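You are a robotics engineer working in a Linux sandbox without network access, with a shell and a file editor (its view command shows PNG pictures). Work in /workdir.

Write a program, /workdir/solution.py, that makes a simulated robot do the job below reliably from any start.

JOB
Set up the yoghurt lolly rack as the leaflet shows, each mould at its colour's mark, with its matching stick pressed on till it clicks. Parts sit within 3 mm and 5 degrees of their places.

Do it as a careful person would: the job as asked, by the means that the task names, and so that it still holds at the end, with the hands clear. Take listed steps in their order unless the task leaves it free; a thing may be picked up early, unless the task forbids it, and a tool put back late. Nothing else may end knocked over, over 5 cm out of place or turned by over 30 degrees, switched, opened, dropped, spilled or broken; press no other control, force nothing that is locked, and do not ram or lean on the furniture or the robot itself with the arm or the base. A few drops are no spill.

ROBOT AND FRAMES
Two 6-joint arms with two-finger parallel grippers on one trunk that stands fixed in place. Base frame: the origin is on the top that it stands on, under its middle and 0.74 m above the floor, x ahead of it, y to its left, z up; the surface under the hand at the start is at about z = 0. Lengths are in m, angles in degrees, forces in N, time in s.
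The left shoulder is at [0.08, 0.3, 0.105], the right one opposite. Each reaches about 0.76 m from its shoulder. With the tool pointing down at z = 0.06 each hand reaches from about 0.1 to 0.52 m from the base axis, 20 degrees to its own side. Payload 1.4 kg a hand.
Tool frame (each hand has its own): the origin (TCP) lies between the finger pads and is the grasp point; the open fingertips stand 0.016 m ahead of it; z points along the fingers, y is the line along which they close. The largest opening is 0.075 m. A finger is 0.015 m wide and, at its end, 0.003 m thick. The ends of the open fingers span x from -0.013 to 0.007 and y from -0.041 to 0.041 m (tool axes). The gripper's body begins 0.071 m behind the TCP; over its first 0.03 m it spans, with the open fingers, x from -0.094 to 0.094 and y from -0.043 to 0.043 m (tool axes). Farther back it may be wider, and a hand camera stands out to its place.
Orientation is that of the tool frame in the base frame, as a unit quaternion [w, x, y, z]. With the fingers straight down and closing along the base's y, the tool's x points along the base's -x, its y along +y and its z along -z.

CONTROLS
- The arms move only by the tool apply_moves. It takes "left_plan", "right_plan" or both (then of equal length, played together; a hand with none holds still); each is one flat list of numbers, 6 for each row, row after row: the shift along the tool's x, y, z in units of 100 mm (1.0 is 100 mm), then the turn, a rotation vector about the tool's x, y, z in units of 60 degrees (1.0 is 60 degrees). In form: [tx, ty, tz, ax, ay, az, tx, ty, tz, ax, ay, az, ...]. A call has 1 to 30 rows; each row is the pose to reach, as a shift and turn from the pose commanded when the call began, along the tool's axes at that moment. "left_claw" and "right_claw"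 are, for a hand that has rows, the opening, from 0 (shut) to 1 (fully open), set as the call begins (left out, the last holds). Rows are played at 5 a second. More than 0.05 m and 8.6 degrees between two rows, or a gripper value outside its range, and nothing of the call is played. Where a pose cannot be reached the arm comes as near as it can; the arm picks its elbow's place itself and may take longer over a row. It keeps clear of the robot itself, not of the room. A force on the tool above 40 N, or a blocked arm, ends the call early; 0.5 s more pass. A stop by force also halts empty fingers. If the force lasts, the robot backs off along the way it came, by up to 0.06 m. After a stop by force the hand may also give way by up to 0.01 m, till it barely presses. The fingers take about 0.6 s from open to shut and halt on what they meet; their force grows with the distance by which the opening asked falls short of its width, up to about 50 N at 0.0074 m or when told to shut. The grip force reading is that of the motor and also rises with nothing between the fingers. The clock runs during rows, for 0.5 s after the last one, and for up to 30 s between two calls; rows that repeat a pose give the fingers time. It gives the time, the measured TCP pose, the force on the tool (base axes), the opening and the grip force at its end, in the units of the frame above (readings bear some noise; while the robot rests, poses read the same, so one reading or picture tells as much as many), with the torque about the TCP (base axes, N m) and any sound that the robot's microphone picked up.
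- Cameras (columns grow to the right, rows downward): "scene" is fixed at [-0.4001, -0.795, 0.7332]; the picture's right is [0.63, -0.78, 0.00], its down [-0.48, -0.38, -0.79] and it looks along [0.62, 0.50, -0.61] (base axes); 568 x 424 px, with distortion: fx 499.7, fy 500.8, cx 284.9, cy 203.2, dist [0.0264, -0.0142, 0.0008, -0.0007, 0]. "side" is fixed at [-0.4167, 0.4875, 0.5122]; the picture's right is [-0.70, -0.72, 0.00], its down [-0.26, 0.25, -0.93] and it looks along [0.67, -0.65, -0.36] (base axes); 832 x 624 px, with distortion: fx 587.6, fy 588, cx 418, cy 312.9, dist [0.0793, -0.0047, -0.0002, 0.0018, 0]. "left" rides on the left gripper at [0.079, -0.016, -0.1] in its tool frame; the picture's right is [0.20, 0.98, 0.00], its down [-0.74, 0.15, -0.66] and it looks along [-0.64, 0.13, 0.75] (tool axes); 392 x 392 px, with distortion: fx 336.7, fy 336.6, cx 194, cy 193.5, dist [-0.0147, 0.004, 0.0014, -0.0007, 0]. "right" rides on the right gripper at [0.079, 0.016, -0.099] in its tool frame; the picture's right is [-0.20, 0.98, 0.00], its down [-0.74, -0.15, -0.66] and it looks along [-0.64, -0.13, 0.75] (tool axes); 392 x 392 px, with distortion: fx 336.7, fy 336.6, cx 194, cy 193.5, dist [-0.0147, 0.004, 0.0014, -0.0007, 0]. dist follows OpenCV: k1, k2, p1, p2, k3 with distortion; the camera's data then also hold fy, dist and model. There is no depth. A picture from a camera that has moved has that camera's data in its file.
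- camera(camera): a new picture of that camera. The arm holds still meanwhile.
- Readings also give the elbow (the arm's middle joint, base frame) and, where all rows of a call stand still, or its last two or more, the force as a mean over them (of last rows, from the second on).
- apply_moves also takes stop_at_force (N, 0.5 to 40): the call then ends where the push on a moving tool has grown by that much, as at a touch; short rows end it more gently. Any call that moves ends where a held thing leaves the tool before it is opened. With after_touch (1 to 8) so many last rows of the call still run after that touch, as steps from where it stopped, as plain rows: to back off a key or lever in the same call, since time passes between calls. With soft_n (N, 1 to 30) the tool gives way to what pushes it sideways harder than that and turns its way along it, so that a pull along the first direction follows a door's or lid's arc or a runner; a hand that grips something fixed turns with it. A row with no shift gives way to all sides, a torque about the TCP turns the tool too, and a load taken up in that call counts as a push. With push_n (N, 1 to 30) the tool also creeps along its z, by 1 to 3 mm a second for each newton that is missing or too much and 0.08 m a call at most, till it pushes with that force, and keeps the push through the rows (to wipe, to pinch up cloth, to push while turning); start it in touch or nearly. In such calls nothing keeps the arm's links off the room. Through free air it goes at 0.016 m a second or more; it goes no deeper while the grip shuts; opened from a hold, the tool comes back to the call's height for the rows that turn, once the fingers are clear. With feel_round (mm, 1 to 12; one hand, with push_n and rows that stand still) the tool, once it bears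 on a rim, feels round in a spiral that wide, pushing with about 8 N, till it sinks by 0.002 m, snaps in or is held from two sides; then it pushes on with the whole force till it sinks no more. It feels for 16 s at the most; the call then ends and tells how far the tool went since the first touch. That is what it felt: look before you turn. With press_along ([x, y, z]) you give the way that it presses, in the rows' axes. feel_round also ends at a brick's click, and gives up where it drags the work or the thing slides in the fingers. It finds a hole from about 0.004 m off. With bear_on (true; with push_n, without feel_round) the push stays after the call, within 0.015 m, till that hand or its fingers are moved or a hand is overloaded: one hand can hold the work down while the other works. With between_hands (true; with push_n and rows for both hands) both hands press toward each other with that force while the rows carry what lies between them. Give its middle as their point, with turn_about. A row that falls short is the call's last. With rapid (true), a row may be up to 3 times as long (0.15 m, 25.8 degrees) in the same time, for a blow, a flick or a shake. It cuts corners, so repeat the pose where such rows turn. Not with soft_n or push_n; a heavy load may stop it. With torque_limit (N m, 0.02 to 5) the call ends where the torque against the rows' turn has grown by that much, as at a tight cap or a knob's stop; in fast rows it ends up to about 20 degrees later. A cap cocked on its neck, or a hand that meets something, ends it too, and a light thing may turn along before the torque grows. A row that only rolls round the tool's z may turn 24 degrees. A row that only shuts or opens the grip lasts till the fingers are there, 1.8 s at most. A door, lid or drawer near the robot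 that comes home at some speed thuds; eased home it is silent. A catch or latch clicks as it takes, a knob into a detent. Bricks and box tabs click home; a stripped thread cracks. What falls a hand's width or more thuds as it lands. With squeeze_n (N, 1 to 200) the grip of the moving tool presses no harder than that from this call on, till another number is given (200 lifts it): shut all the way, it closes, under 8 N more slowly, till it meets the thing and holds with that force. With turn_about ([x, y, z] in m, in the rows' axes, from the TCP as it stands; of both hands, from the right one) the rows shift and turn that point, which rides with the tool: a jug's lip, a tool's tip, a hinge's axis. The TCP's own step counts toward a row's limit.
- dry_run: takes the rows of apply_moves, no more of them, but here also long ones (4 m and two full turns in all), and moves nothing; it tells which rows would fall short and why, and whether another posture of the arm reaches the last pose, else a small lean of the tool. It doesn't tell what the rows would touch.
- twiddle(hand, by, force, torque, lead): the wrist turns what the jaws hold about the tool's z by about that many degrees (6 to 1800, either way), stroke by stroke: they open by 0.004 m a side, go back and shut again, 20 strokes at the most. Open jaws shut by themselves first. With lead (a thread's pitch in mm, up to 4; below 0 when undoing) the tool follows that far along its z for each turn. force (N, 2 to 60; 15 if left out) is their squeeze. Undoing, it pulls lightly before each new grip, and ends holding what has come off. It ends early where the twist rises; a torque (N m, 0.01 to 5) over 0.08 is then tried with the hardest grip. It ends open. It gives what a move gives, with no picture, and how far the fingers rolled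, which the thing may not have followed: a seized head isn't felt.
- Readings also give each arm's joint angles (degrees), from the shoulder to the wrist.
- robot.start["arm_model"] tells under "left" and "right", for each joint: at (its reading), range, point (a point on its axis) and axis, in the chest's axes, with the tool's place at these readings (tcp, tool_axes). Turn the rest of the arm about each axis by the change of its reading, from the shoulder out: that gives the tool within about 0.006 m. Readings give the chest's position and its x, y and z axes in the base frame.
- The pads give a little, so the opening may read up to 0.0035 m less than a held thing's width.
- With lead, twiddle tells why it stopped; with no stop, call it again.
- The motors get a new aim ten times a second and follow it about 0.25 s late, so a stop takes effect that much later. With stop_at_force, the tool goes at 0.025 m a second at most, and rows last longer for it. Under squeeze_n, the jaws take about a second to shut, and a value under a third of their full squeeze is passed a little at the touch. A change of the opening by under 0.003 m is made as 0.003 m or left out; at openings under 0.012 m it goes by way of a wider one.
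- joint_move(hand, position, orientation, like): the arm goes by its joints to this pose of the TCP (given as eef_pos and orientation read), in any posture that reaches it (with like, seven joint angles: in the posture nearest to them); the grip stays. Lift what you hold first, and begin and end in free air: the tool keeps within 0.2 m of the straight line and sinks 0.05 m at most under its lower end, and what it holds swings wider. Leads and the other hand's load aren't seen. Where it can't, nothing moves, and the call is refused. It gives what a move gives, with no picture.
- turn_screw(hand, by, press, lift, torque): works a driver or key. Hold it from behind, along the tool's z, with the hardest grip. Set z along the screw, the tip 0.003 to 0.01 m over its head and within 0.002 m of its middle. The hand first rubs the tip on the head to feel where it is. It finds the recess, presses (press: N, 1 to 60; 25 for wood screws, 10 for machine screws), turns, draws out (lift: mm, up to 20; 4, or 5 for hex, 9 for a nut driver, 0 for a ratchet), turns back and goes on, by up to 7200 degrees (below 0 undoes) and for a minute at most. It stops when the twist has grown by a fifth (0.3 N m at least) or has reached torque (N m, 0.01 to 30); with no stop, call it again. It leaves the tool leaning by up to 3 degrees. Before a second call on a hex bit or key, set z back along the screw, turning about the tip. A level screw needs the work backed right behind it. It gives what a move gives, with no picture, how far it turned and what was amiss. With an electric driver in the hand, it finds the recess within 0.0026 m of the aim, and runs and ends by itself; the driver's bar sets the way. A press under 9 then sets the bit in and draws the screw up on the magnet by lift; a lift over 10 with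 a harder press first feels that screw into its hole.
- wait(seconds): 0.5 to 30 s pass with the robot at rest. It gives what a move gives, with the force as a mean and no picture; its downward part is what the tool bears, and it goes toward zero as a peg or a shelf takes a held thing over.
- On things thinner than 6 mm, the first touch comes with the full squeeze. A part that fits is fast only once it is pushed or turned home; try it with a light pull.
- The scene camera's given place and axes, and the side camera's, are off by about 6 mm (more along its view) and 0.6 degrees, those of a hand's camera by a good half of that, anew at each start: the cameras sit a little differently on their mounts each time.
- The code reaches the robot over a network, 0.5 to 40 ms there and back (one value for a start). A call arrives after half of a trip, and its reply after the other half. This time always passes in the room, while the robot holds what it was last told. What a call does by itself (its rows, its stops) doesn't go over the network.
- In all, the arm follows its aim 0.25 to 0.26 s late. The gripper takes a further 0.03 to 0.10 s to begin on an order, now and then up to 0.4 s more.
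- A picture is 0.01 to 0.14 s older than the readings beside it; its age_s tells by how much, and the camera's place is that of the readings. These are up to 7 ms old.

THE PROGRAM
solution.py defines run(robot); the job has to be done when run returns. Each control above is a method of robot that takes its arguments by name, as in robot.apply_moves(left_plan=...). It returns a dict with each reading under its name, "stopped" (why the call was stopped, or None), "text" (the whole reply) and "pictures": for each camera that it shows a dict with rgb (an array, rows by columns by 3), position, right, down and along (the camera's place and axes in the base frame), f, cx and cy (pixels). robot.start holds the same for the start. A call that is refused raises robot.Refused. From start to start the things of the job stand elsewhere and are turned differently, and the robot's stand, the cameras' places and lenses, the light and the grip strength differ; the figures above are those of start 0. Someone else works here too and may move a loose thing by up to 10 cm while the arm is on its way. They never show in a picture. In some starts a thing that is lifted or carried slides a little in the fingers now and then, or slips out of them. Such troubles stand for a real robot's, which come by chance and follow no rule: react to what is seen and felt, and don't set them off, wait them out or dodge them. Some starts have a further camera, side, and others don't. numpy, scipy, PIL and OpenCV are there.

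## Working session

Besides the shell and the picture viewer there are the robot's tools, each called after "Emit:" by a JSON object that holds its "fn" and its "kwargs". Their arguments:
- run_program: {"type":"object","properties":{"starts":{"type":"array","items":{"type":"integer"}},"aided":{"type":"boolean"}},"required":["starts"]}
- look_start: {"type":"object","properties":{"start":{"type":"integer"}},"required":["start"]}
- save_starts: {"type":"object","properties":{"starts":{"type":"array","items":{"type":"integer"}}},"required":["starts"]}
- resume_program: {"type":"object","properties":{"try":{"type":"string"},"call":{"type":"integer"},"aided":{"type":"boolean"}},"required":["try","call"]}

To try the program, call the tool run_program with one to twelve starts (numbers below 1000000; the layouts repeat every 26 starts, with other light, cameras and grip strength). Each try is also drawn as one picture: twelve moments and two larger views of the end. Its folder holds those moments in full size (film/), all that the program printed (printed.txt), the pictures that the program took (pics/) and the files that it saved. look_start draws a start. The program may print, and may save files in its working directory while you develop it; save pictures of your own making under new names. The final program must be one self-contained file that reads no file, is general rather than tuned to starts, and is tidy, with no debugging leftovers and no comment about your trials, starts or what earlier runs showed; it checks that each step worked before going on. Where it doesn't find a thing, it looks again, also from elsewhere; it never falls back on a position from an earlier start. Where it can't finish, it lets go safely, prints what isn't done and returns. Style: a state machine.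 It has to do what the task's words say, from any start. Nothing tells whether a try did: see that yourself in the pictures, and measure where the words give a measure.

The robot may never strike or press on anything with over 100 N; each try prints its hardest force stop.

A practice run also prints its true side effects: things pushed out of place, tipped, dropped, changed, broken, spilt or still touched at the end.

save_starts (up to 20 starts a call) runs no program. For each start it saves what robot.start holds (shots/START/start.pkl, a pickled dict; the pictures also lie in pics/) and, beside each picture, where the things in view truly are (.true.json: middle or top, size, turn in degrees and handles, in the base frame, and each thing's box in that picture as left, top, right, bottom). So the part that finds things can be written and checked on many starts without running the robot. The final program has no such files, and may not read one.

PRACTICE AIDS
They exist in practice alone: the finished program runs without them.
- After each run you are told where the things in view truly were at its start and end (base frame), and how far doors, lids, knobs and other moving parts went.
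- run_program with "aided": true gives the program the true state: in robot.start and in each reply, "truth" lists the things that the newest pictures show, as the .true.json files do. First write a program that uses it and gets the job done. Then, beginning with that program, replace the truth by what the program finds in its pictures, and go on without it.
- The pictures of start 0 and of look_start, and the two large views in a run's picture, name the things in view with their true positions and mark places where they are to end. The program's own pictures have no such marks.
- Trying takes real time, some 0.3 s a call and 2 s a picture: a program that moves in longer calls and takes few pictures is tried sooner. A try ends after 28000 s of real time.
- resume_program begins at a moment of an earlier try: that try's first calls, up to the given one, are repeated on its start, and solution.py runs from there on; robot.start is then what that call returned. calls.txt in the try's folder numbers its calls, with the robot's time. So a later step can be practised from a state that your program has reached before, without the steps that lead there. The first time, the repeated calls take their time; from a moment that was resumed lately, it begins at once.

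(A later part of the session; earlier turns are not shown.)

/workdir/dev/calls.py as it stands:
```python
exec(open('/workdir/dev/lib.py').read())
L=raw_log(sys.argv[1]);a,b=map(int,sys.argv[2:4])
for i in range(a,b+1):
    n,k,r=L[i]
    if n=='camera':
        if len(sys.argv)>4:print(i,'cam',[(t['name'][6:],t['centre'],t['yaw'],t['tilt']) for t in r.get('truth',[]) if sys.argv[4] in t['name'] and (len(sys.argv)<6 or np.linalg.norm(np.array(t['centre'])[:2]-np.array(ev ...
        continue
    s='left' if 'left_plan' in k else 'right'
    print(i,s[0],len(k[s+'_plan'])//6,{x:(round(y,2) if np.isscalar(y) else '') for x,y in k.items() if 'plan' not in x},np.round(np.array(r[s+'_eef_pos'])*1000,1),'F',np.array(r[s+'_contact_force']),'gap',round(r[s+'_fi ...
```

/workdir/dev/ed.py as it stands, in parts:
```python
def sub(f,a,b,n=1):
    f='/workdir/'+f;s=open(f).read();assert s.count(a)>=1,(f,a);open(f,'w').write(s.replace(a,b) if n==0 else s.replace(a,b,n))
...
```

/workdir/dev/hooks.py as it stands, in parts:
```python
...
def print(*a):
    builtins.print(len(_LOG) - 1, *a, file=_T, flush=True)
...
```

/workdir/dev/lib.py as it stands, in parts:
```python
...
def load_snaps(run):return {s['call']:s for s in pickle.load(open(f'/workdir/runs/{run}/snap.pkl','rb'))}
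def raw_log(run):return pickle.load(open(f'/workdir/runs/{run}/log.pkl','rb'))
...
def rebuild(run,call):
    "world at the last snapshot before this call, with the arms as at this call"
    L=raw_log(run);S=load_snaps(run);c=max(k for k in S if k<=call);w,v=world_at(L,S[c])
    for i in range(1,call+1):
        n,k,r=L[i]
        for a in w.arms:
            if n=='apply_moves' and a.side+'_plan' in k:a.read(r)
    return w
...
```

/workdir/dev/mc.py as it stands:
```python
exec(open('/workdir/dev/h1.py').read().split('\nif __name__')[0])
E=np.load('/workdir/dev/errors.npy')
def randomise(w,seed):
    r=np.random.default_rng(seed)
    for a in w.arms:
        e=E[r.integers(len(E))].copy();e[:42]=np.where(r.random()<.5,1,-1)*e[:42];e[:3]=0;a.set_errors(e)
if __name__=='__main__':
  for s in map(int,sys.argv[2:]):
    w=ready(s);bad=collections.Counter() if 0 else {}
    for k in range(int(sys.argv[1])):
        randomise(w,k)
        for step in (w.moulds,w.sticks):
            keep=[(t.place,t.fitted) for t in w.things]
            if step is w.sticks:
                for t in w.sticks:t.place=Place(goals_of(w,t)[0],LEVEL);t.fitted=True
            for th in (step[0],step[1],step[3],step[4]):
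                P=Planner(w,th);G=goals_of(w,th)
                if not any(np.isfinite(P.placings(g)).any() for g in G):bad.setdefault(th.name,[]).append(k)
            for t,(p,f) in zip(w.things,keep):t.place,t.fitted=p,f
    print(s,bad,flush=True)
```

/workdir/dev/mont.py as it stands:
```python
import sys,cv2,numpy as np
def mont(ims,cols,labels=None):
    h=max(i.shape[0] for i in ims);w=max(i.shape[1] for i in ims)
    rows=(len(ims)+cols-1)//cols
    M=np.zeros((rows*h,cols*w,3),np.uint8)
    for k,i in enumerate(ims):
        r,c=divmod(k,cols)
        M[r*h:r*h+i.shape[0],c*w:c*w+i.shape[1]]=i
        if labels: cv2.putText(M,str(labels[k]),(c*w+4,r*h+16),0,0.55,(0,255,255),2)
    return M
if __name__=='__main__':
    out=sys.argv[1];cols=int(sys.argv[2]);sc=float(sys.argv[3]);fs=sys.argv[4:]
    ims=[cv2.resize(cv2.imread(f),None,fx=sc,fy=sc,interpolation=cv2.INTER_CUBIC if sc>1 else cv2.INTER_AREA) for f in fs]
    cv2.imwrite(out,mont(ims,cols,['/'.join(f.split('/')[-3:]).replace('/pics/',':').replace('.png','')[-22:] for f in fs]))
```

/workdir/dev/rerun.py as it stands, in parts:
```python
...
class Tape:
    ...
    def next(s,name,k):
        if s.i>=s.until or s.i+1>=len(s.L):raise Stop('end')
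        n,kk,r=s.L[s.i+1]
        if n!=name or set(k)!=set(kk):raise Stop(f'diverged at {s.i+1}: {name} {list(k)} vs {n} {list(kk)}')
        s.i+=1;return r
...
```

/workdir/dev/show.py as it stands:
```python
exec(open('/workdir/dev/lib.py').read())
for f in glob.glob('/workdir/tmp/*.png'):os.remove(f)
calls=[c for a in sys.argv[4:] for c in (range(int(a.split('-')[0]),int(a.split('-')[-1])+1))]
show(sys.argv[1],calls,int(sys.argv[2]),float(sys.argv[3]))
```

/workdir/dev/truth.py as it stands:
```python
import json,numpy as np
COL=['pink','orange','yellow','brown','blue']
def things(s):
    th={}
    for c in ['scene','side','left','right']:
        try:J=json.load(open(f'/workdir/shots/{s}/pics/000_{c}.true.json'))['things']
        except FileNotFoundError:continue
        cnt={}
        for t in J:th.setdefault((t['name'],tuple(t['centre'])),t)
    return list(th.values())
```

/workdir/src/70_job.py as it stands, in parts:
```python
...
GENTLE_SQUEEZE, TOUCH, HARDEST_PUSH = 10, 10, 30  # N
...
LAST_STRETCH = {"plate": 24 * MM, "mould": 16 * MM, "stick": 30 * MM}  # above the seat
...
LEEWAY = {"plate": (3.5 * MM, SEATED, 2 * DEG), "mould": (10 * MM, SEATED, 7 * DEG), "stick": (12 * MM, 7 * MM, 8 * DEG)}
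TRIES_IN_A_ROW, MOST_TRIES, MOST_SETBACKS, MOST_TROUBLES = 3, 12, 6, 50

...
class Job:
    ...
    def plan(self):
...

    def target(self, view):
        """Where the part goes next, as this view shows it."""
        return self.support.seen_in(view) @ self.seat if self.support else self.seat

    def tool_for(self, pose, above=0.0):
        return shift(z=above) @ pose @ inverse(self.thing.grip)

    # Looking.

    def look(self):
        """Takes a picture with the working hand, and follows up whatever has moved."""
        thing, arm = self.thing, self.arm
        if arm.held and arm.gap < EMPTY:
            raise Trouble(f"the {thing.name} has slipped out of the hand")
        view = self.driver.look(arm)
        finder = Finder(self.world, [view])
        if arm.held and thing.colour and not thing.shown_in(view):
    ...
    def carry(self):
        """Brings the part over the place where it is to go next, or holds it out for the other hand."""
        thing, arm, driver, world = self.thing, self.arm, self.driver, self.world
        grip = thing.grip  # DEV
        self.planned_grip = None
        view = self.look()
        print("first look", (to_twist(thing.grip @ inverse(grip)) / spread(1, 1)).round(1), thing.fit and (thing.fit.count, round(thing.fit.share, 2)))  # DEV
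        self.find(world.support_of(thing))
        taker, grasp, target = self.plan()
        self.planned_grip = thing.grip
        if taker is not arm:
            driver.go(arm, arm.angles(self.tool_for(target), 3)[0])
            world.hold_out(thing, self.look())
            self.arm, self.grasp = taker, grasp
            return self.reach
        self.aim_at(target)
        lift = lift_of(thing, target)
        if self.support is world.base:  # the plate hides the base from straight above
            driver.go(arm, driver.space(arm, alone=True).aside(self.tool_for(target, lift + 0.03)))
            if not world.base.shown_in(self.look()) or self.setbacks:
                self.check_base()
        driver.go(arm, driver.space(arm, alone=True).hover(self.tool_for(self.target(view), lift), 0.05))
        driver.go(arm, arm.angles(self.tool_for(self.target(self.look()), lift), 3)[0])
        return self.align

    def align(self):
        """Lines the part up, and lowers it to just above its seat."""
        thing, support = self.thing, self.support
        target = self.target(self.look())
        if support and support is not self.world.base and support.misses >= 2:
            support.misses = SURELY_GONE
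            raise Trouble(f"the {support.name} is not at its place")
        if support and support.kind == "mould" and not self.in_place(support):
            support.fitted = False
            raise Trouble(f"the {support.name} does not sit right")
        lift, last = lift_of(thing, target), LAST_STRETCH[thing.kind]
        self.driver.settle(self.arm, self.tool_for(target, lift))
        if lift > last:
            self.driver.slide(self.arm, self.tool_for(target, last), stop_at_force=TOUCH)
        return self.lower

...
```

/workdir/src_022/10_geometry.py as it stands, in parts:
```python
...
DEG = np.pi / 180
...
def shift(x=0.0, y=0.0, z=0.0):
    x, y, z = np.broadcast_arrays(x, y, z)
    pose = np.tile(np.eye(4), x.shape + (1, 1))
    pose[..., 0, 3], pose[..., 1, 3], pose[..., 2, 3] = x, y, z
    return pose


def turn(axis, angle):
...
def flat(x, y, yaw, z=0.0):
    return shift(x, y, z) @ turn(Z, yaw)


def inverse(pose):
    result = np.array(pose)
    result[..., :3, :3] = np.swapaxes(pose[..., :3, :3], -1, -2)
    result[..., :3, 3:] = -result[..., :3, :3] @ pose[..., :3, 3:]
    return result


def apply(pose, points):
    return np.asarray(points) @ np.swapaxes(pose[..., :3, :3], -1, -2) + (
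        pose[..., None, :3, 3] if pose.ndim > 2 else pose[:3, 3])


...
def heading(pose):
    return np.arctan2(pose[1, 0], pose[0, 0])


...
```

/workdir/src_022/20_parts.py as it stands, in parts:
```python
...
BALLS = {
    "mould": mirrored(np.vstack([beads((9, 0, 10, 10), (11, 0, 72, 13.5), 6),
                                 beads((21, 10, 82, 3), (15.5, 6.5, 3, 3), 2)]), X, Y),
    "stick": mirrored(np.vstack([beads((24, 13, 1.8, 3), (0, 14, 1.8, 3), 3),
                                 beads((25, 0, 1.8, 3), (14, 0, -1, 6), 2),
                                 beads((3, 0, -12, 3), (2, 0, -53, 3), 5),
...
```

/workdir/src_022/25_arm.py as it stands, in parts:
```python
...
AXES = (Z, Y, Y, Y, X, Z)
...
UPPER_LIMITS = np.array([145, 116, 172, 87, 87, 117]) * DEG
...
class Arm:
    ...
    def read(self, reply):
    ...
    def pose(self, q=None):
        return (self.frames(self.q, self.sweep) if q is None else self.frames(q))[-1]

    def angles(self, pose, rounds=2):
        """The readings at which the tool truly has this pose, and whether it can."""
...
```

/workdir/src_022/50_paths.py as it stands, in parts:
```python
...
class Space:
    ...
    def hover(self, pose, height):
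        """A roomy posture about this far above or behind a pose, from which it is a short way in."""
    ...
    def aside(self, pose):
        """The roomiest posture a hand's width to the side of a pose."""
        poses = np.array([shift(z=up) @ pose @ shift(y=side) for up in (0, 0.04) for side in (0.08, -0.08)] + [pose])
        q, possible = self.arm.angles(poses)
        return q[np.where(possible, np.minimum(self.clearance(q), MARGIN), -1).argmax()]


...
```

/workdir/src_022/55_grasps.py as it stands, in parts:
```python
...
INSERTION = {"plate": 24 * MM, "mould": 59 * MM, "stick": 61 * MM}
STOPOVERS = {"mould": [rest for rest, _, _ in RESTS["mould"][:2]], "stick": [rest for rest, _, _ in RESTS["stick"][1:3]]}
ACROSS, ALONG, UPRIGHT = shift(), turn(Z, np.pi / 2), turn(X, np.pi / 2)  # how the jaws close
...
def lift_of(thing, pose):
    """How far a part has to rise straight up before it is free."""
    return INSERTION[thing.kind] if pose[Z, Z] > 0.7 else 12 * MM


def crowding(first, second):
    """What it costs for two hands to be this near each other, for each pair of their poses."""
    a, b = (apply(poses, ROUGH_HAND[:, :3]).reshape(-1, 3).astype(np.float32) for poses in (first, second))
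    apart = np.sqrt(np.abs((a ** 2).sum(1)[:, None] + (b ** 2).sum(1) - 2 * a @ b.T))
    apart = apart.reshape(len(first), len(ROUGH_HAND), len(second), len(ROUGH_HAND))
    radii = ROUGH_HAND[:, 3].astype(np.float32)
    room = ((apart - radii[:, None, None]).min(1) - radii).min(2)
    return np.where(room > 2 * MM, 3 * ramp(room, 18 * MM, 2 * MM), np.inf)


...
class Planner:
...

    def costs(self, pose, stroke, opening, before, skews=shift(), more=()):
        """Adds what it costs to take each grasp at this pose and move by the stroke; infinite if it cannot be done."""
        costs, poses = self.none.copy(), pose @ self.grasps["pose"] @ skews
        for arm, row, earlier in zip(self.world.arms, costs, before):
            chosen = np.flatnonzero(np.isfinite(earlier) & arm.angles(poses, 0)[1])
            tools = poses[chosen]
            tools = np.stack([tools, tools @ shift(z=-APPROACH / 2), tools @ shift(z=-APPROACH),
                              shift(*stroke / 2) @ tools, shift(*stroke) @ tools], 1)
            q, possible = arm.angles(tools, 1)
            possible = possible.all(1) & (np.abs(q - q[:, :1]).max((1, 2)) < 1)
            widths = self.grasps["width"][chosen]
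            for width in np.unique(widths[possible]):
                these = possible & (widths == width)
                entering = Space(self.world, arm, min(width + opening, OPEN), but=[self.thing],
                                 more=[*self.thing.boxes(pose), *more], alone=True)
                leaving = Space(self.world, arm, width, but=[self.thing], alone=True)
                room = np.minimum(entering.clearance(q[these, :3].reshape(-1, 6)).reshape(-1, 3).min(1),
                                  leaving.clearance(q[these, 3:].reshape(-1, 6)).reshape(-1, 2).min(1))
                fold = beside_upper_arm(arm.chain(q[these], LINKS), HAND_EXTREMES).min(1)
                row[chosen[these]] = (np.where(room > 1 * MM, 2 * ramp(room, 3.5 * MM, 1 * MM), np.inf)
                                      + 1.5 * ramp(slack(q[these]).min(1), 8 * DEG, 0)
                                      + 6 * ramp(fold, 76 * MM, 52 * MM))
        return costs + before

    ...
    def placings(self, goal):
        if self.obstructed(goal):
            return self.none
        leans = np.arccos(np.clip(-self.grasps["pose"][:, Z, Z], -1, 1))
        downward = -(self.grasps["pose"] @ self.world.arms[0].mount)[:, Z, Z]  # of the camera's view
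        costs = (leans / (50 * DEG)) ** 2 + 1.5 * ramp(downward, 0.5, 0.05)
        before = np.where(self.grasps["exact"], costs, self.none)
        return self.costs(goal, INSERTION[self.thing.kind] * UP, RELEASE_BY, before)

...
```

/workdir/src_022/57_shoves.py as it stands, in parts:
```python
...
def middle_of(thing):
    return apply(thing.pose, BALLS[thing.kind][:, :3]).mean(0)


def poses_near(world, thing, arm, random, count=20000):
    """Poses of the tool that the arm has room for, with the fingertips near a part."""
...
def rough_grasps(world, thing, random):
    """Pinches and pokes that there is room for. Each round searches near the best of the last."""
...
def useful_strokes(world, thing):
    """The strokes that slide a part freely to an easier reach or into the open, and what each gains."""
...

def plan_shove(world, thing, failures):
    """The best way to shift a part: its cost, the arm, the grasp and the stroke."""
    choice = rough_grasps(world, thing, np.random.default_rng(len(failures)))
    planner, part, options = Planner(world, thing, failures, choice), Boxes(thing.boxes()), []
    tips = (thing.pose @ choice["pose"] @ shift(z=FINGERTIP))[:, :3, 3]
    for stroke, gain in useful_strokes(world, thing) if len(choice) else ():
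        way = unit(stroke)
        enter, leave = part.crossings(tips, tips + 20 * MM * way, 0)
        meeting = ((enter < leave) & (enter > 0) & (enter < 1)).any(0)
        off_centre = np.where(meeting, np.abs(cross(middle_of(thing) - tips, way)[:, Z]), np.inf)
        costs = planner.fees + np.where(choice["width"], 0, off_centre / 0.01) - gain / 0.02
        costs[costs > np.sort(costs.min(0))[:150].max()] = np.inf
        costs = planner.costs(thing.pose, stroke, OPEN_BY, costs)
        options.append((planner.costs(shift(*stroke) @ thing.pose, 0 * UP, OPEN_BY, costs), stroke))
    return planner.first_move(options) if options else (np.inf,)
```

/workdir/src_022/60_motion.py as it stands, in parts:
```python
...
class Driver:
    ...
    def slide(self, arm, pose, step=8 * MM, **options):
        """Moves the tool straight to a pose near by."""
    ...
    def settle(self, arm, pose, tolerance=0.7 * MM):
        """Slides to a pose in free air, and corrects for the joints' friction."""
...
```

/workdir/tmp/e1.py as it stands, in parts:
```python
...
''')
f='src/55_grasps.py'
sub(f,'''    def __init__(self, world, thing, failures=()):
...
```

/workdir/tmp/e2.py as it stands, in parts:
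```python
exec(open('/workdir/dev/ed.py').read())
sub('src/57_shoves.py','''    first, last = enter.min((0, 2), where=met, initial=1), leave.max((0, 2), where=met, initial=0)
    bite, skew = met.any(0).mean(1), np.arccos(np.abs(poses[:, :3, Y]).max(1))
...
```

```bash
cd /workdir && python - <<'E'
exec(open('/workdir/dev/lib.py').read())
for run in ['022_start36','022_start33','016_start7','018_start0','022_start35','022_start32']:
    L=raw_log(run);S=load_snaps(run);s=S[max(S)];T=[t for n,k,r in L for t in r.get('truth') or []]
    last={}
    for t in T:last[t['name']]=t
    print(run,'offs',[(e[:42].reshape(7,6)[np.arange(6),AXES]/DEG).round(1) for e in s['errors']],'foot',[(e[:6]*U).round(1) for e in s['errors']])
    for n,tn in(('base','rack base'),('block','stick block'),('rest','plate rest')):
        if n in s['things'] and tn in last:
            p=s['things'][n]['pose'][:2,3];c=np.array(last[tn]['centre'][:2])
            print('    ',n,((p-c)*1000).round(),'dr',[round(1000*(np.linalg.norm(p-f)-np.linalg.norm(c-f))) for f in((.06,.3),(.06,-.3))],'dyaw %.1f'%((heading(s['things'][n]['pose'])/DEG-last[tn]['yaw']+90)%180-90))
print(L[0][2]['arm_model']['right']['point'][0])
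E
```

```text
022_start36 offs [array([-2.6,  0. , -0.8, -0.2, -1.5, -1.6]), array([-2. , -0.5, -0.4,  4.9,  0.2,  2.2])] foot [array([-0.2, -0.8, -2.6, -0.4, -0.3, -1.5]), array([ 0.2, -0.3, -2. ,  0.1, -1.1, -3.1])]
     base [-17.  -4.] dr [0, -15] dyaw -2.4
     block [-27.  -8.] dr [0, -16] dyaw -2.2
     rest [-19.  -2.] dr [-10, -15] dyaw -0.3
022_start33 offs [array([ 3. ,  0.8,  0.8,  2.9,  0.5, -1.5]), array([ 2.5, -0.7, -2.4, -2.9, -0.6, -6. ])] foot [array([ 0.4, -1.1,  3. ,  0.7,  0.2, -0.2]), array([-0. , -0.2,  2.5, -0.7, -0.5, -1.2])]
     block [30. 11.] dr [0, 17] dyaw 2.9
     rest [ 1. -5.] dr [5, 0] dyaw -0.5
016_start7 offs [array([ 2.9,  0.2, -0.9,  3.5, -0. , -1.5]), array([ 2.8, -0.6, -0.6, -3.6, -0.7, -5.8])] foot [array([ 0.4, -0.6,  2.9,  0.4, -1.3, -2. ]), array([-0. , -0.5,  2.8, -1.1,  0.1,  0.9])]
     base [7. 7.] dr [-4, 10] dyaw 3.5
     block [28. 11.] dr [0, 15] dyaw 2.8
     rest [ 3. -5.] dr [6, 1] dyaw -0.3
018_start0 offs [array([-1.5,  0.2, -1.9, -0.3,  2.7, -0.9]), array([-2.2,  0.1, -0.7,  4.5, -0.4, -1.1])] foot [array([ 0.3, -1. , -1.5,  0.1,  2.6, -0.2]), array([ 0.5, -0.6, -2.2, -0.2, -5.2, -2.4])]
     base [-18. -12.] dr [5, -20] dyaw -1.8
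     block [-29. -15.] dr [6, -11] dyaw -2.3
     rest [-1. -2.] dr [2, -1] dyaw -1.4
022_start35 offs [array([ 1.8,  0.3, -0.7,  2.5,  0.2, -2.5]), array([ 1.8,  0.2, -1. , -1.9,  0.1, -2.3])] foot [array([-0.2, -0.8,  1.8,  0.7,  0.5, -1.7]), array([-0.5, -0.7,  1.8, -0.9, -1.6,  0.1])]
     base [-9.  4.] dr [-10, 1] dyaw 1.7
     block [1. 6.] dr [-4, 5] dyaw 1.6
     rest [-6. -4.] dr [-6, -7] dyaw 0.2
022_start32 offs [array([-0.2,  0.2, -0.9,  0.6, -0.1, -4.1]), array([-0.6,  0.7, -1.4, -0.2, -2.1, -1.6])] foot [array([ 0.1, -1. , -0.2,  1.4,  3.6,  0.1]), array([ 0.1, -1.4, -0.6, -0.8, -3.4, -0.5])]
     base [-2. -2.] dr [1, -3] dyaw -0.1
     block [-3. -3.] dr [1, -3] dyaw -0.7
     rest [-2. -4.] dr [2, -4] dyaw 0.9
[0.06, -0.3, -0.0409]
```

```bash
cd /workdir && python - <<'E'
exec(open('/workdir/dev/ed.py').read())
f='src/55_grasps.py'
sub(f,'''STOPOVERS = {''','''TIPPING = {"plate": 0, "mould": 6 * DEG, "stick": 14 * DEG}  # at the most, before it goes in
STOPOVERS = {''')
sub(f,'''def crowding(first, second):''','''def tipped(arm, tools, thing, pose):
    """Leans the tool about the lower end of a part in this pose, if the wrist cannot bend enough to hold it upright."""
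    x, y, z = apply(pose, (0, 0, BALLS[thing.kind][:, Z].min()))
    end = flat(x, y, np.arctan2(y - arm.foot[Y, 3], x - arm.foot[X, 3]), z)
    excess = arm.angles(tools, 1)[0][..., 3] - UPPER_LIMITS[3] + 1 * DEG
    return end @ turn(Y, -np.clip(3 * excess, 0, TIPPING[thing.kind])) @ inverse(end) @ tools


def crowding(first, second):''')
sub(f,'def costs(self, pose, stroke, opening, before, skews=shift(), more=()):','def costs(self, pose, stroke, opening, before, skews=shift(), more=(), tipping=False):')
sub(f,'''            q, possible = arm.angles(tools, 1)
            possible = possible.all(1)''','''            if tipping:
                tools[:, -1] = tipped(arm, tools[:, -1], self.thing, shift(*stroke) @ pose)
            q, possible = arm.angles(tools, 1)
            possible = possible.all(1)''')
sub(f,'RELEASE_BY, before)','RELEASE_BY, before, tipping=True)')
f='src/70_job.py'
sub(f,'''    # Looking.
''','''    def tool_over(self, pose):
        """The tool's pose with the part just free above this one."""
        lifted = shift(z=lift_of(self.thing, pose)) @ pose
        return tipped(self.arm, self.tool_for(lifted), self.thing, lifted) if self.support else self.tool_for(lifted)

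    # Looking.
''')
sub(f,'''        lift = lift_of(thing, target)
        if self.support is world.base:''','''        if self.support is world.base:''')
sub(f,'aside(self.tool_for(target, lift + 0.03))','aside(shift(z=0.03) @ self.tool_over(target))')
sub(f,'hover(self.tool_for(self.target(view), lift), 0.05)','hover(self.tool_over(self.target(view)), 0.05)')
sub(f,'arm.angles(self.tool_for(self.target(self.look()), lift), 3)','arm.angles(self.tool_over(self.target(self.look())), 3)')
sub(f,'''        lift, last = lift_of(thing, target), LAST_STRETCH[thing.kind]
        self.driver.settle(self.arm, self.tool_for(target, lift))
        if lift > last:
            self.driver.slide(self.arm, self.tool_for(target, last), stop_at_force=TOUCH)
''','''        self.driver.settle(self.arm, self.tool_over(target))
        if lift_of(thing, target) > LAST_STRETCH[thing.kind]:
            self.driver.slide(self.arm, self.tool_for(target, LAST_STRETCH[thing.kind]), stop_at_force=TOUCH)
''')
E
python dev/mc.py 30 10; python dev/p36.py 022_start36 604 'blue stick' | grep -v "^    "
```

```text
10 {}
feet [array([0.06, 0.3 , 0.  ]), array([ 0.06, -0.3 ,  0.  ])] pose [ 0.437 -0.416  0.017]
starts [ 0 15] [inf  1.]
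goal [ 0.174 -0.32   0.091] placings [0 6] [  inf 1.577] obstr False
left r 0.630 [np.int64(33), np.int64(33), np.int64(31)] 28 [ 54.  60.  66.  72.  78.  84.  90.  96. 102. 108.]
right r 0.116 [np.int64(121), np.int64(44), np.int64(33)] 26 [ 6. 12. 18. 24. 30. 36. 42.]
goal [ 0.174 -0.32   0.091] placings [0 6] [  inf 1.577] obstr False
left r 0.630 [np.int64(33), np.int64(33), np.int64(31)] 28 [ 54.  60.  66.  72.  78.  84.  90.  96. 102. 108.]
right r 0.116 [np.int64(121), np.int64(44), np.int64(33)] 26 [ 6. 12. 18. 24. 30. 36. 42.]
```

```bash
cd /workdir && grep -v " press " runs/022_start89/trace.txt | awk '$1>=431 && $1<=615' | cut -c1-150 | grep -v "> align\|> lower\|> release\|> take\|> carry"; grep -A1 "yellow stick" runs/022_start37/trace.txt | cut -c1-120 | tail -12
```

```text
431 orange stick rests [ 0.5  0.4  0.4 -0.  -0.1  2.2] True True False
431 > locate yellow stick r None
431 plan 5.2 right [-11.  25. -15.] [ 0.5 -0.7 -0.4] 0 skew 0 [-0.02 -0.01  0.  ]
431 > reach yellow stick r None
436 > shove yellow stick r None
440 shoved 0.0 [-21. -12.   0.] [ 0.2  1.  -1. ]
443 > locate yellow stick r 617.8
447 plan inf left [-3.  0. 22.] [0.9 0.  0.5] 8 skew 0 [ 0.26 -0.26  0.09]
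447 locate: no way to move the yellow stick
447 > recover yellow stick r None
447 > locate blue stick r None
447 plan 4.7 right [28. 16.  7.] [-0.7 -0.6 -0.4] 15 skew 0 [-0.02 -0.02  0.  ]
447 > reach blue stick r None
452 > shove blue stick r None
458 shoved 0.0 [-1.  1. -1.] [ 2.3 -0.2 -0.7]
461 > locate blue stick r 651.6
465 found blue stick [ 0.789 -0.229  0.016] up 0.27 moved 41
465 plan inf left [-3.  0. 22.] [0.9 0.  0.5] 8 skew 0 [ 0.32 -0.38  0.09]
465 locate: no way to move the blue stick
465 > recover blue stick r None
465 > locate blue stick r None
465 plan 4.4 right [ 20.  27. -17.] [-0.8 -0.6  0.2] 0 skew 0 [-0.02  0.02  0.  ]
465 > reach blue stick r None
471 > shove blue stick r None
478 shoved 0.0 [-17.  19.  -2.] [ 2.5 -0.1 -0.5]
481 > locate blue stick r 693.3
486 found blue stick [ 0.789 -0.215  0.016] up -0.38 moved 18
486 plan 1.2 right [  5.   2. -50.] [-0.9 -0.4  0.3] 5 skew 0 [-0.02  0.    0.  ]
486 > reach blue stick r None
492 > shove blue stick r None
496 shoved 2.9 [-24.   0.   3.] [ 1.7  0.5 -0.1]
499 > locate yellow stick r 736.9
499 plan 5.4 right [-23.  21.  -9.] [ 0.2 -0.8 -0.5] 0 skew 0 [-0.05 -0.04  0.  ]
499 > reach yellow stick r 736.9
504 > shove yellow stick r None
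509 shove: the hand met something on its way to the yellow stick
509 > recover yellow stick r 752.2
512 > locate yellow stick r 756.4
512 plan 2.9 right [20. 18.  4.] [ 0.5 -0.8 -0.3] 10 skew 0 [-0.05 -0.04  0.  ]
512 > reach yellow stick r 756.4
517 > shove yellow stick r None
524 shoved 3.8 [-47. -40.   5.] [3.  0.  2.2]
527 > locate yellow stick r 783.0
531 found yellow stick [ 0.64  -0.525  0.017] up -0.38 moved 28
531 plan 0.4 right [12. 15.  3.] [ 0.7 -0.7 -0.4] 15 skew 0 [-0.04 -0.05  0.  ]
531 > reach yellow stick r None
536 > shove yellow stick r None
540 shoved 3.4 [-40. -47.   7.] [0.8 1.6 2.6]
543 > locate yellow stick r 817.5
545 plan 10.9 right [-29.   7.  -1.] [ 0.8 -0.6 -0. ] 10 skew 8 True
545 > reach yellow stick r None
554 yellow stick taken [-0.1  0.1  0.3  0.4 -1.1 -0.2] gap 9.5 True
558 first look [ 0.4 -3.  -0.1 -1.6 -0.1 -0.1] (np.int64(147), np.float64(0.67))
558 plan 7.3 left [ -2.   0. -35.] [ 0.5 -0.   0.8] 3 skew 0 [ 0.35 -0.    0.23]
560 > reach yellow stick l None
568 yellow stick taken [-0.1  0.1  0.2 -0.   0.4  0. ] gap 2.2 True
573 first look [ 0.4  0.2 -0.1  0.5  0.8  0.3] (np.int64(102), np.float64(0.87))
573 plan 3.1 right [-0. -1. 27.] [ 0.   0.2 -1. ] 21 skew 0 [ 0.36 -0.07  0.27]
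576 > reach yellow stick r None
584 yellow stick taken [ 0.   0.2 -0.1 -0.  -0.5  0.1] gap 19.6 True
589 first look [0.2 0.2 0.1 0.3 0.  0.3] (np.int64(108), np.float64(0.89))
589 plan 0.2 right [ 0. -0. 27.] [-0.   0.2 -1. ] 21 skew 0 [ 0.26 -0.26  0.09]
613 yellow stick rests [ 0.5 -0.4  0.   0.4 -0.2  1.8] True True False
613 > locate blue stick r None
613 plan 2.7 right [  5.   2. -38.] [-0.8 -0.3  0.6] 5 skew 0 [-0.07  0.01  0.  ]
613 > reach blue stick r None
496 > locate yellow stick r None
496 plan inf left [-3.  0. 22.] [0.9 0.  0.5] 8 skew 0 [ 0.26 -0.27  0.09]
496 locate: no way to move the yellow stick
496 > recover yellow stick r None
496 > locate yellow stick r None
496 plan inf left [-3.  0. 22.] [0.9 0.  0.5] 8 skew 0 [ 0.26 -0.27  0.09]
496 locate: no way to move the yellow stick
496 > recover yellow stick r None
496 > inspect yellow stick r None
499 inspect [] [(np.float64(1.1), 0), (np.float64(2.3), 0), (np.float64(1.5), 0), (np.float64(2.1), 0), (np.float64(3.0)
499 > finish yellow stick r None
501 Not done: yellow stick
```

```bash
cd /workdir && cat > dev/p37.py <<'E'
exec(open('/workdir/dev/lib.py').read())
for run,call in(('022_start37',496),('022_start89',431),('022_start89',447)):
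    w=rebuild(run,call);th=next(t for t in w.things if t.name=='yellow stick')
    print(run,th.pose[:3,3],th.pose[:3,2],'block',w.block.pose[:3,3],round(heading(w.block.pose)/DEG),'in block axes',apply(inverse(w.block.pose),middle_of(th)),(inverse(w.block.pose)@th.pose)[:3,2])
    for seed in range(3):
        r=np.random.default_rng(seed)
        n=len(poses_near(w,th,w.arms[1],r));ch=rough_grasps(w,th,np.random.default_rng(seed));st=list(useful_strokes(w,th))
        res=plan_shove(w,th,[(w.arms[0],shift(z=9)@turn(X,1))]*seed)
        print('  poses',n,'pinches',(ch['width']>0).sum(),'pokes',(ch['width']==0).sum(),'strokes',len(st),res[0],res[-1])
    print([(round(np.arctan2(s[1],s[0])/DEG),round(np.linalg.norm(s)*1000),round(g*1000)) for s,g in st])
E
python dev/p37.py; python dev/show.py 022_start89 4 0.85 431-447 499-545
```

```text
022_start37 [ 0.691 -0.51   0.017] [-0.855 -0.519 -0.004] block [ 0.606 -0.408 -0.   ] 135 in block axes [-0.133  0.007  0.017] [ 0.243  0.97  -0.007]
  poses 63 pinches 75 pokes 948 strokes 33 5.848622488047331 [-0.061 -0.035  0.   ]
  poses 51 pinches 1 pokes 1382 strokes 33 6.080422895078749 [-0.061 -0.035  0.   ]
  poses 59 pinches 0 pokes 1412 strokes 33 inf [-0.025  0.     0.   ]
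[(180, 25, 9), (-170, 25, 10), (-160, 25, 11), (-160, 45, 20), (-150, 25, 12), (-150, 45, 21), (-150, 70, 31), (-140, 25, 12), (-140, 45, 21), (-140, 70, 31), (-130, 25, 12), (-130, 45, 20), (-130, 70, 30), (-120, 25, 11), (-120, 45, 19), (-120, 70, 28), (-110, 25, 10), (-110, 45, 17), (-110, 70, 26), (-100, 25, 9), (-100, 45, 15), (-100, 70, 23), (-90, 25, 8), (-90, 45, 13), (-90, 70, 19), (-80, 25, 6), (-80, 45, 10), (-80, 70, 9), (-70, 25, 4), (-70, 45, 7), (-60, 25, 2), (-60, 45, 3), (-50, 25, 0)]
022_start89 [ 0.693 -0.507  0.016] [-0.854 -0.52  -0.01 ] block [ 0.608 -0.406 -0.   ] 135 in block axes [-0.133  0.007  0.017] [ 0.241  0.97  -0.013]
  poses 60 pinches 0 pokes 1448 strokes 33 inf [-0.025  0.     0.   ]
  poses 47 pinches 0 pokes 1404 strokes 33 5.167413556647334 [-0.022 -0.013  0.   ]
  poses 58 pinches 0 pokes 1441 strokes 33 8.818716138464008 [-0.019 -0.016  0.   ]
[(180, 25, 9), (-170, 25, 10), (-160, 25, 11), (-150, 25, 12), (-150, 45, 21), (-150, 70, 31), (-140, 25, 12), (-140, 45, 21), (-140, 70, 31), (-130, 25, 12), (-130, 45, 20), (-130, 70, 30), (-120, 25, 11), (-120, 45, 19), (-120, 70, 28), (-110, 25, 10), (-110, 45, 18), (-110, 70, 26), (-100, 25, 9), (-100, 45, 16), (-100, 70, 23), (-90, 25, 8), (-90, 45, 13), (-90, 70, 19), (-80, 25, 6), (-80, 45, 10), (-80, 70, 9), (-70, 25, 4), (-70, 45, 7), (-60, 25, 2), (-60, 45, 4), (-50, 25, 0), (-50, 45, 0)]
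022_start89 [ 0.683 -0.513  0.013] [-0.82  -0.479 -0.314] block [ 0.607 -0.406 -0.   ] 135 in block axes [-0.13   0.017  0.015] [ 0.244  0.916 -0.317]
  poses 80 pinches 2 pokes 1166 strokes 30 5.918923524558374 [-0.054 -0.045  0.   ]
  poses 61 pinches 0 pokes 1481 strokes 30 inf [-0.025 -0.004  0.   ]
  poses 71 pinches 0 pokes 1334 strokes 30 inf [-0.025 -0.004  0.   ]
[(-170, 25, 10), (-160, 25, 11), (-150, 25, 12), (-150, 45, 20), (-140, 25, 12), (-140, 45, 20), (-140, 70, 30), (-130, 25, 11), (-130, 45, 20), (-130, 70, 29), (-120, 25, 11), (-120, 45, 19), (-120, 70, 27), (-110, 25, 10), (-110, 45, 17), (-110, 70, 25), (-100, 25, 9), (-100, 45, 15), (-100, 70, 22), (-90, 25, 7), (-90, 45, 12), (-90, 70, 18), (-80, 25, 6), (-80, 45, 10), (-80, 70, 12), (-70, 25, 4), (-70, 45, 7), (-70, 70, 1), (-60, 25, 2), (-60, 45, 3)]
```

View /workdir/tmp/a.png

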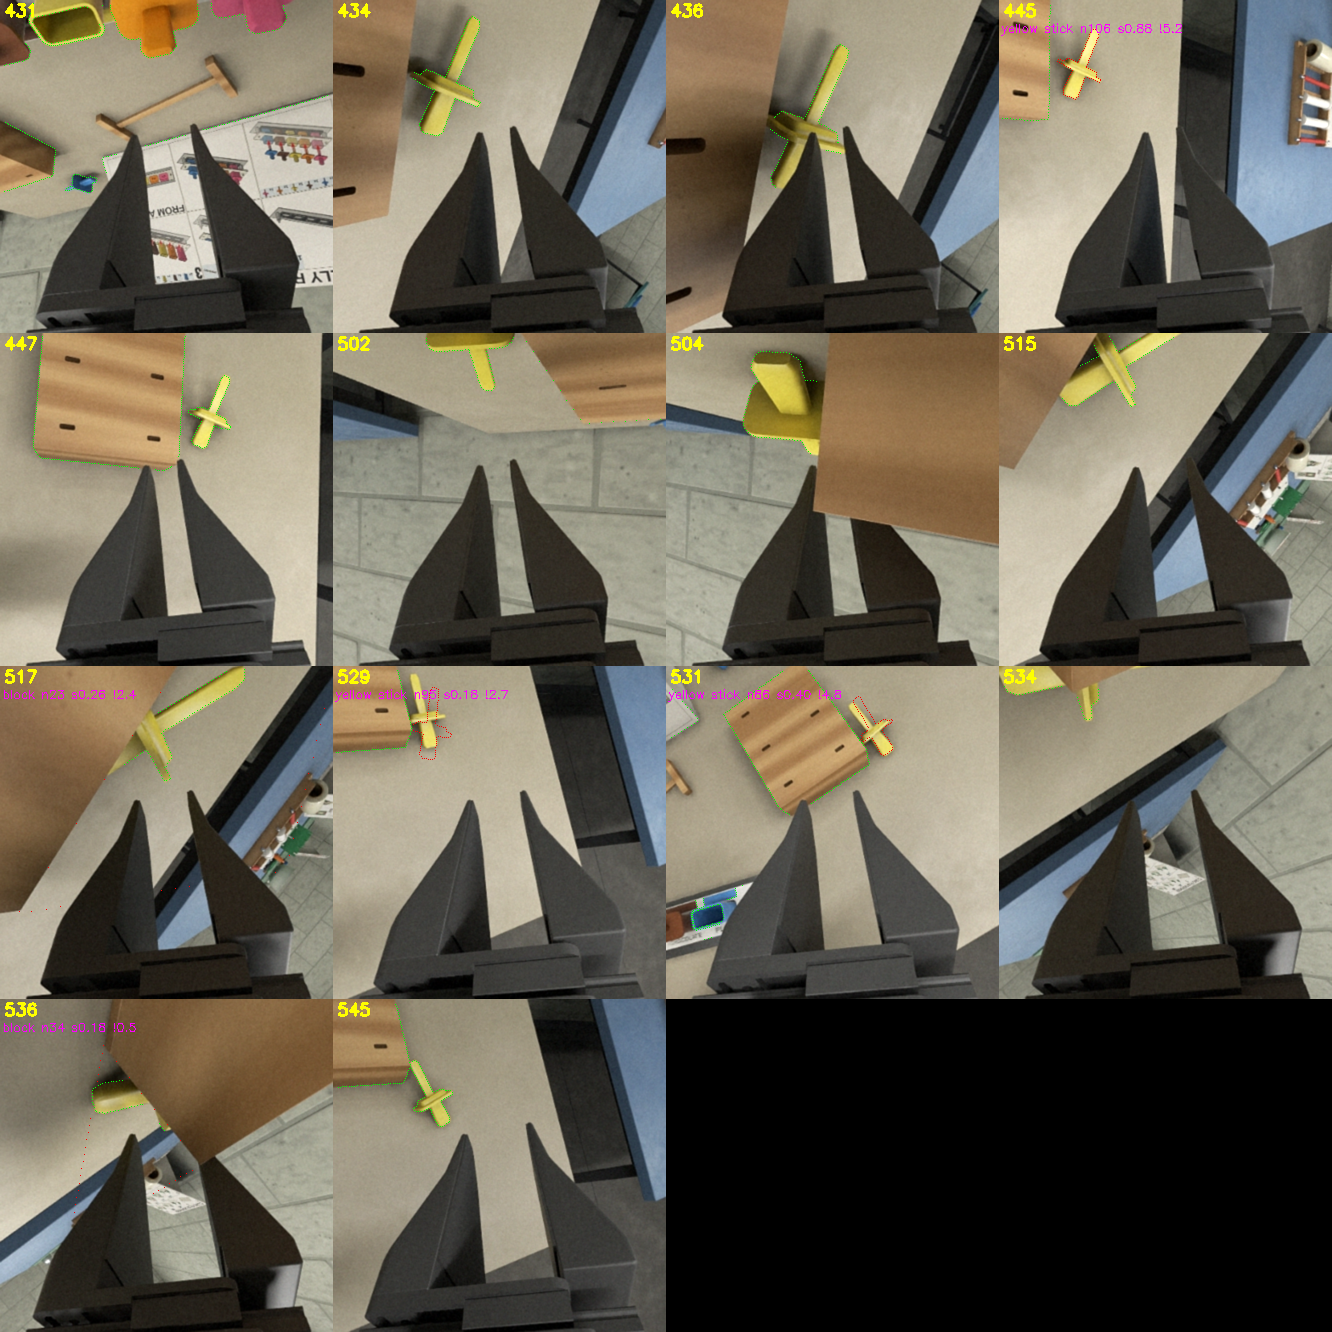

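```bash
cd /workdir && python - <<'E'
exec(open('/workdir/dev/ed.py').read())
f='src/57_shoves.py'
sub(f,'''def plan_shove(world, thing, failures):
    """The best way to shift a part: its cost, the arm, the grasp and the stroke."""
    choice = rough_grasps(world, thing, np.random.default_rng(len(failures)))
''','''def shove_with(choice, world, thing, failures):
    """The best way to shift a part with one of these grasps: its cost, the arm, the grasp and the stroke."""
''')
s=open(f).read()
s+='''

def plan_shove(world, thing, failures):
    """The best of several searches."""
    random = np.random.default_rng(len(failures))
    return min((shove_with(rough_grasps(world, thing, random), world, thing, failures) for _ in range(5)),
               key=lambda plan: plan[0])
'''
open(f,'w').write(s)
sub('src/70_job.py','= 3, 12, 6, 50','= 3, 18, 6, 60')
E
python dev/p37.py | grep poses; grep -v " press " runs/022_start34/trace.txt | awk '$1>=82 && $1<=320' | cut -c1-130 | grep -v "> align\|> lower\|> release\|> take\|> carry\|> ease\|> reach"
```

```text
  poses 63 pinches 75 pokes 948 strokes 33 5.086562164332051 [-0.061 -0.035  0.   ]
  poses 51 pinches 1 pokes 1382 strokes 33 5.034217881498925 [-0.061 -0.035  0.   ]
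  poses 59 pinches 0 pokes 1412 strokes 33 5.004014744573246 [-0.061 -0.035  0.   ]
  poses 60 pinches 0 pokes 1448 strokes 33 5.403919599025249 [-0.045 -0.054  0.   ]
  poses 47 pinches 0 pokes 1404 strokes 33 5.167413556647334 [-0.022 -0.013  0.   ]
  poses 58 pinches 0 pokes 1441 strokes 33 5.995811534801554 [-0.045 -0.054  0.   ]
  poses 80 pinches 2 pokes 1166 strokes 30 5.918923524558374 [-0.054 -0.045  0.   ]
  poses 61 pinches 0 pokes 1481 strokes 30 inf [-0.025 -0.004  0.   ]
  poses 71 pinches 0 pokes 1334 strokes 30 9.717085089168283 [-0.009 -0.023  0.   ]
82 plate rests [ 0.6 -0.1 -0.   0.6  0.1  0.3] False True False
82 > locate pink mould r None
82 plan 0.8 left [ 1. -0. 83.] [-0.2  0.  -1. ] 27 skew 0 [ 0.21 -0.06  0.01]
91 pink mould taken [-0.   0.1 -0.2 -0.   1.1 -0.7] gap 26.2 True
94 first look [-1.3  0.1  0.2  0.7  0.1 -0.3] (np.int64(139), np.float64(0.95))
94 plan 0.8 left [ 1.  0. 82.] [-0.2  0.  -1. ] 27 skew 0 [ 0.21 -0.06  0.01]
111 pink mould down [ 1.3  0.9 -0.4  0.1  1.7  8.7]
120 pink mould down [ 2.4 -0.5 -0.   3.7  3.1  5.8]
131 pink mould down [-3.9 -0.9  0.1  0.8 -3.5  8.4]
142 pink mould down [ 2.   2.3 -0.5 -0.1  2.7  8.4]
150 pink mould down [ 0.1 -3.2 -0.1  3.3  1.3  2.1]
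155 pink mould rests [ 0.4 -0.1  0.3  0.4 -0.4 -0. ] False True False
155 > locate orange mould l None
155 plan 0.9 right [-2.  0. 83.] [ 0.3  0.  -1. ] 27 skew 0 [ 0.21 -0.13  0.01]
165 orange mould taken [-0.2 -0.5 -0.2 -0.2 -0.2 -0.6] gap 26.2 True
168 first look [ 0.7  0.  -0.7 -0.9 -0.2  0.3] (np.int64(137), np.float64(1.0))
168 plan 0.8 right [-3.  0. 82.] [ 0.3  0.  -1. ] 27 skew 0 [ 0.21 -0.13  0.01]
186 orange mould down [-0.2  0.1  0.   0.5 -0.4  3.7]
197 orange mould down [ 0.8  4.4 -1.5 -2.1 -1.4  2.4]
202 orange mould rests [ 2.7  3.3 -0.8 -0.6  1.1  3.1] False True False
202 > locate yellow mould r None
202 plan 0.8 right [-0. -1. 83.] [ 0.   0.2 -1. ] 48 skew 0 [ 0.21 -0.19  0.01]
210 yellow mould taken [-0.1  0.2  0.  -0.2 -0.5 -0.5] gap 46.9 True
213 first look [-0.6 -2.1  0.3 -1.2  0.4  0.6] (np.int64(151), np.float64(0.98))
213 plan 0.8 right [ 0. -3. 83.] [ 0.   0.2 -1. ] 48 skew 0 [ 0.21 -0.19  0.01]
232 yellow mould down [ 0.2 -0.1 -0.2  0.5  2.6 -0.9]
237 yellow mould rests [-0.2 -0.4 -0.1 -0.5  0.7  0.1] False True False
237 > locate brown mould r None
237 plan 1.0 right [-1.  0. 73.] [ 0.2  0.  -1. ] 26 skew 0 [ 0.21 -0.25  0.01]
246 brown mould taken [-0.3  0.1 -0.  -0.2  0.5 -1.4] gap 25.3 True
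249 first look [-0.8 -0.2  1.3  0.1 -0.1 -0.3] (np.int64(123), np.float64(0.96))
249 plan 1.4 right [-0.  0. 71.] [ 0.2 -0.  -1. ] 26 skew 0 [ 0.21 -0.25  0.01]
267 brown mould down [ 0.2 -1.6 -0.3  0.9 -0.7  7.2]
278 brown mould down [ 1.7 -0.3 -0.1  0.7  0.3  7.4]
280 in hand search brown mould False
289 brown mould down [-0.2 -0.4 -0.8  0.9  0.8  6.6]
300 brown mould down [ 0.   3.   0.  -2.3 -0.3  6.9]
311 brown mould down [ 0.6 -3.  -0.2  1.7  0.4  6.9]
316 brown mould rests [-0.6  1.2 -0.1 -0.8 -1.9 -1.2] False True False
316 > locate blue mould r None
316 plan 4.7 right [ 0.  3. 71.] [-0.  -0.9 -0.4] 47 skew 0 [ 0.16 -0.52  0.  ]
```

```bash
cd /workdir && for a in "39 169 230" "89 173 226"; do set -- $a; echo == $1; grep -v " press " runs/022_start$1/trace.txt | awk -v a=$2 -v b=$3 '$1>=a && $1<=b' | cut -c1-130 | grep -v "> release\|> take\|> ease\|> reach"; done; python dev/calls.py 022_start39 183 206 | cut -c1-130
```

```text
== 39
169 yellow mould rests [ 0.4 -0.  -0.5 -0.3  0.5 -1.6] False True False
169 > locate brown mould r None
169 plan 0.6 right [-1.  0. 83.] [ 0.1  0.  -1. ] 27 skew 0 [ 0.42 -0.26  0.01]
178 brown mould taken [-0.1  0.1  0.1 -0.6  0.1  0.9] gap 26.2 True
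180 > carry brown mould r 274.6
181 first look [ 0.3 -0.6  0.1 -0.9 -0.2  0.4] (np.int64(141), np.float64(0.74))
181 plan 0.4 right [-2.  0. 84.] [ 0.1  0.  -1. ] 27 skew 0 [ 0.42 -0.26  0.01]
184 > align brown mould r 280.8
190 > lower brown mould r 286.6
191 lower: the brown mould did not go in
191 > recover brown mould r None
194 > carry brown mould r 291.0
195 first look [0.  0.2 0.  0.1 0.  0. ] (np.int64(146), np.float64(0.66))
195 plan 1.7 right [-2.  0. 84.] [ 0.1  0.  -1. ] 27 skew 0 [ 0.42 -0.26  0.01]
198 > align brown mould r 294.9
204 > lower brown mould r 300.9
205 lower: the brown mould did not go in
205 > recover brown mould r None
208 > carry brown mould r 305.5
209 first look [0.  0.2 0.  0.1 0.  0. ] (np.int64(144), np.float64(0.74))
209 plan 3.9 right [-4.  1. 85.] [ 0.1  0.  -1. ] 27 skew 0 [ 0.24 -0.3   0.  ]
212 > align brown mould r 311.4
218 > lower brown mould r 318.0
229 brown mould rests [-0.  -0.3  0.2 -1.2  2.1 -6.9] False False False
229 > locate brown mould r None
229 plan 0.7 right [-0. -1. 83.] [ 0.   0.1 -1. ] 48 skew 0 [ 0.42 -0.26  0.01]
== 89
173 yellow mould rests [-0.3 -0.  -0.5  0.5  0.3 -0.1] False True False
173 > locate brown mould r None
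173 plan 0.6 right [-1.  0. 83.] [ 0.1  0.  -1. ] 27 skew 0 [ 0.29 -0.32  0.01]
181 brown mould taken [-0.1  0.2 -0.1  0.2  0.3  0. ] gap 26.3 True
183 > carry brown mould r 269.1
184 first look [-0.4  0.  -0.1 -0.3 -0.  -0.2] (np.int64(143), np.float64(0.96))
184 plan 0.3 right [-1.  0. 83.] [ 0.1 -0.  -1. ] 27 skew 0 [ 0.29 -0.32  0.01]
188 > align brown mould r 280.0
191 > lower brown mould r 283.1
192 lower: the brown mould did not go in
192 > recover brown mould r None
195 > carry brown mould r 287.5
196 first look [ 1.   2.1 -1.3 -1.  -0.1 -0.1] (np.int64(134), np.float64(0.65))
196 plan 2.1 right [-4.  1. 84.] [ 0.1  0.  -1. ] 27 skew 0 [ 0.29 -0.32  0.01]
199 > align brown mould r 291.6
203 > lower brown mould r 295.7
204 lower: the brown mould has turned in the hand
204 > recover brown mould r None
207 > carry brown mould r 300.1
208 first look [ 0.4  0.1 -0.2 -0.  -0.2  0. ] (np.int64(141), np.float64(0.62))
208 plan 3.8 right [-1.  2. 77.] [ 0.4  0.  -0.9] 27 skew 0 [ 0.21 -0.47  0.  ]
211 > align brown mould r 307.2
214 > lower brown mould r 310.9
225 brown mould rests [ 0.1  0.9 -2.2 -0.7 -0.5 -1. ] False False False
225 > locate brown mould r None
225 plan 0.7 right [-1.  0. 83.] [ 0.2 -0.  -1. ] 27 skew 0 [ 0.29 -0.32  0.01]
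184 r 4 {} [ 427.1 -250.6  149.9] F [-0.1 -0.7  0.1] gap 26.2  
186 r 2 {} [ 427.8 -250.2  148.9] F [-0.4 -0.4 -1. ] gap 26.2  
187 r 2 {} [ 426.1 -251.1  148.5] F [-0.2 -1.1 -1.7] gap 26.2  
188 r 2 {} [ 426.6 -249.6  150.3] F [ 0.8 -0.1 -0.3] gap 26.2  
189 r 2 {} [ 425.1 -249.3  148.7] F [ 0.7 -0.3  0. ] gap 26.2  
190 r 7 {'stop_at_force': 10} [ 426.3 -251.1  136.7] F [-1.2 -0.4 -1.2] gap 26.2 stopped in row 4  
192 r 2 {'squeeze_n': 20, 'right_claw': 0.0} [ 426.3 -251.1  136.7] F [-1.6 -0.2  0. ] gap 26.2  
193 r 3 {} [ 426.2 -250.9  149.1] F [-0.7 -0.5 -0.7] gap 26.2  
194 r 6 {} [ 427.4 -250.7  240.7] F [0.5 0.7 0.3] gap 26.2  
196 r 4 {} [ 428.3 -250.   202.7] F [-1.3 -0.5 -1.5] gap 26.2  
198 r 4 {} [ 425.  -250.4  149.9] F [0.2 0.5 0.9] gap 26.2  
200 r 2 {} [ 425.9 -249.2  150.8] F [-0.9  0.2  0.7] gap 26.2  
201 r 2 {} [ 424.8 -249.5  149.9] F [ 1.5 -0.5  0.7] gap 26.2  
202 r 2 {} [ 424.8 -250.1  150.3] F [ 1.6  0.6 -0.5] gap 26.2  
203 r 2 {} [ 425.8 -249.7  152.1] F [ 0.7 -1.4  1.1] gap 26.2  
204 r 7 {'stop_at_force': 10} [ 426.1 -250.4  135.4] F [-1.6 -0.5 -1.1] gap 26.2 stopped in row 4  
206 r 2 {'squeeze_n': 20, 'right_claw': 0.0} [ 425.8 -250.5  135.3] F [-0.7  0.  -0.7] gap 26.2  
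```

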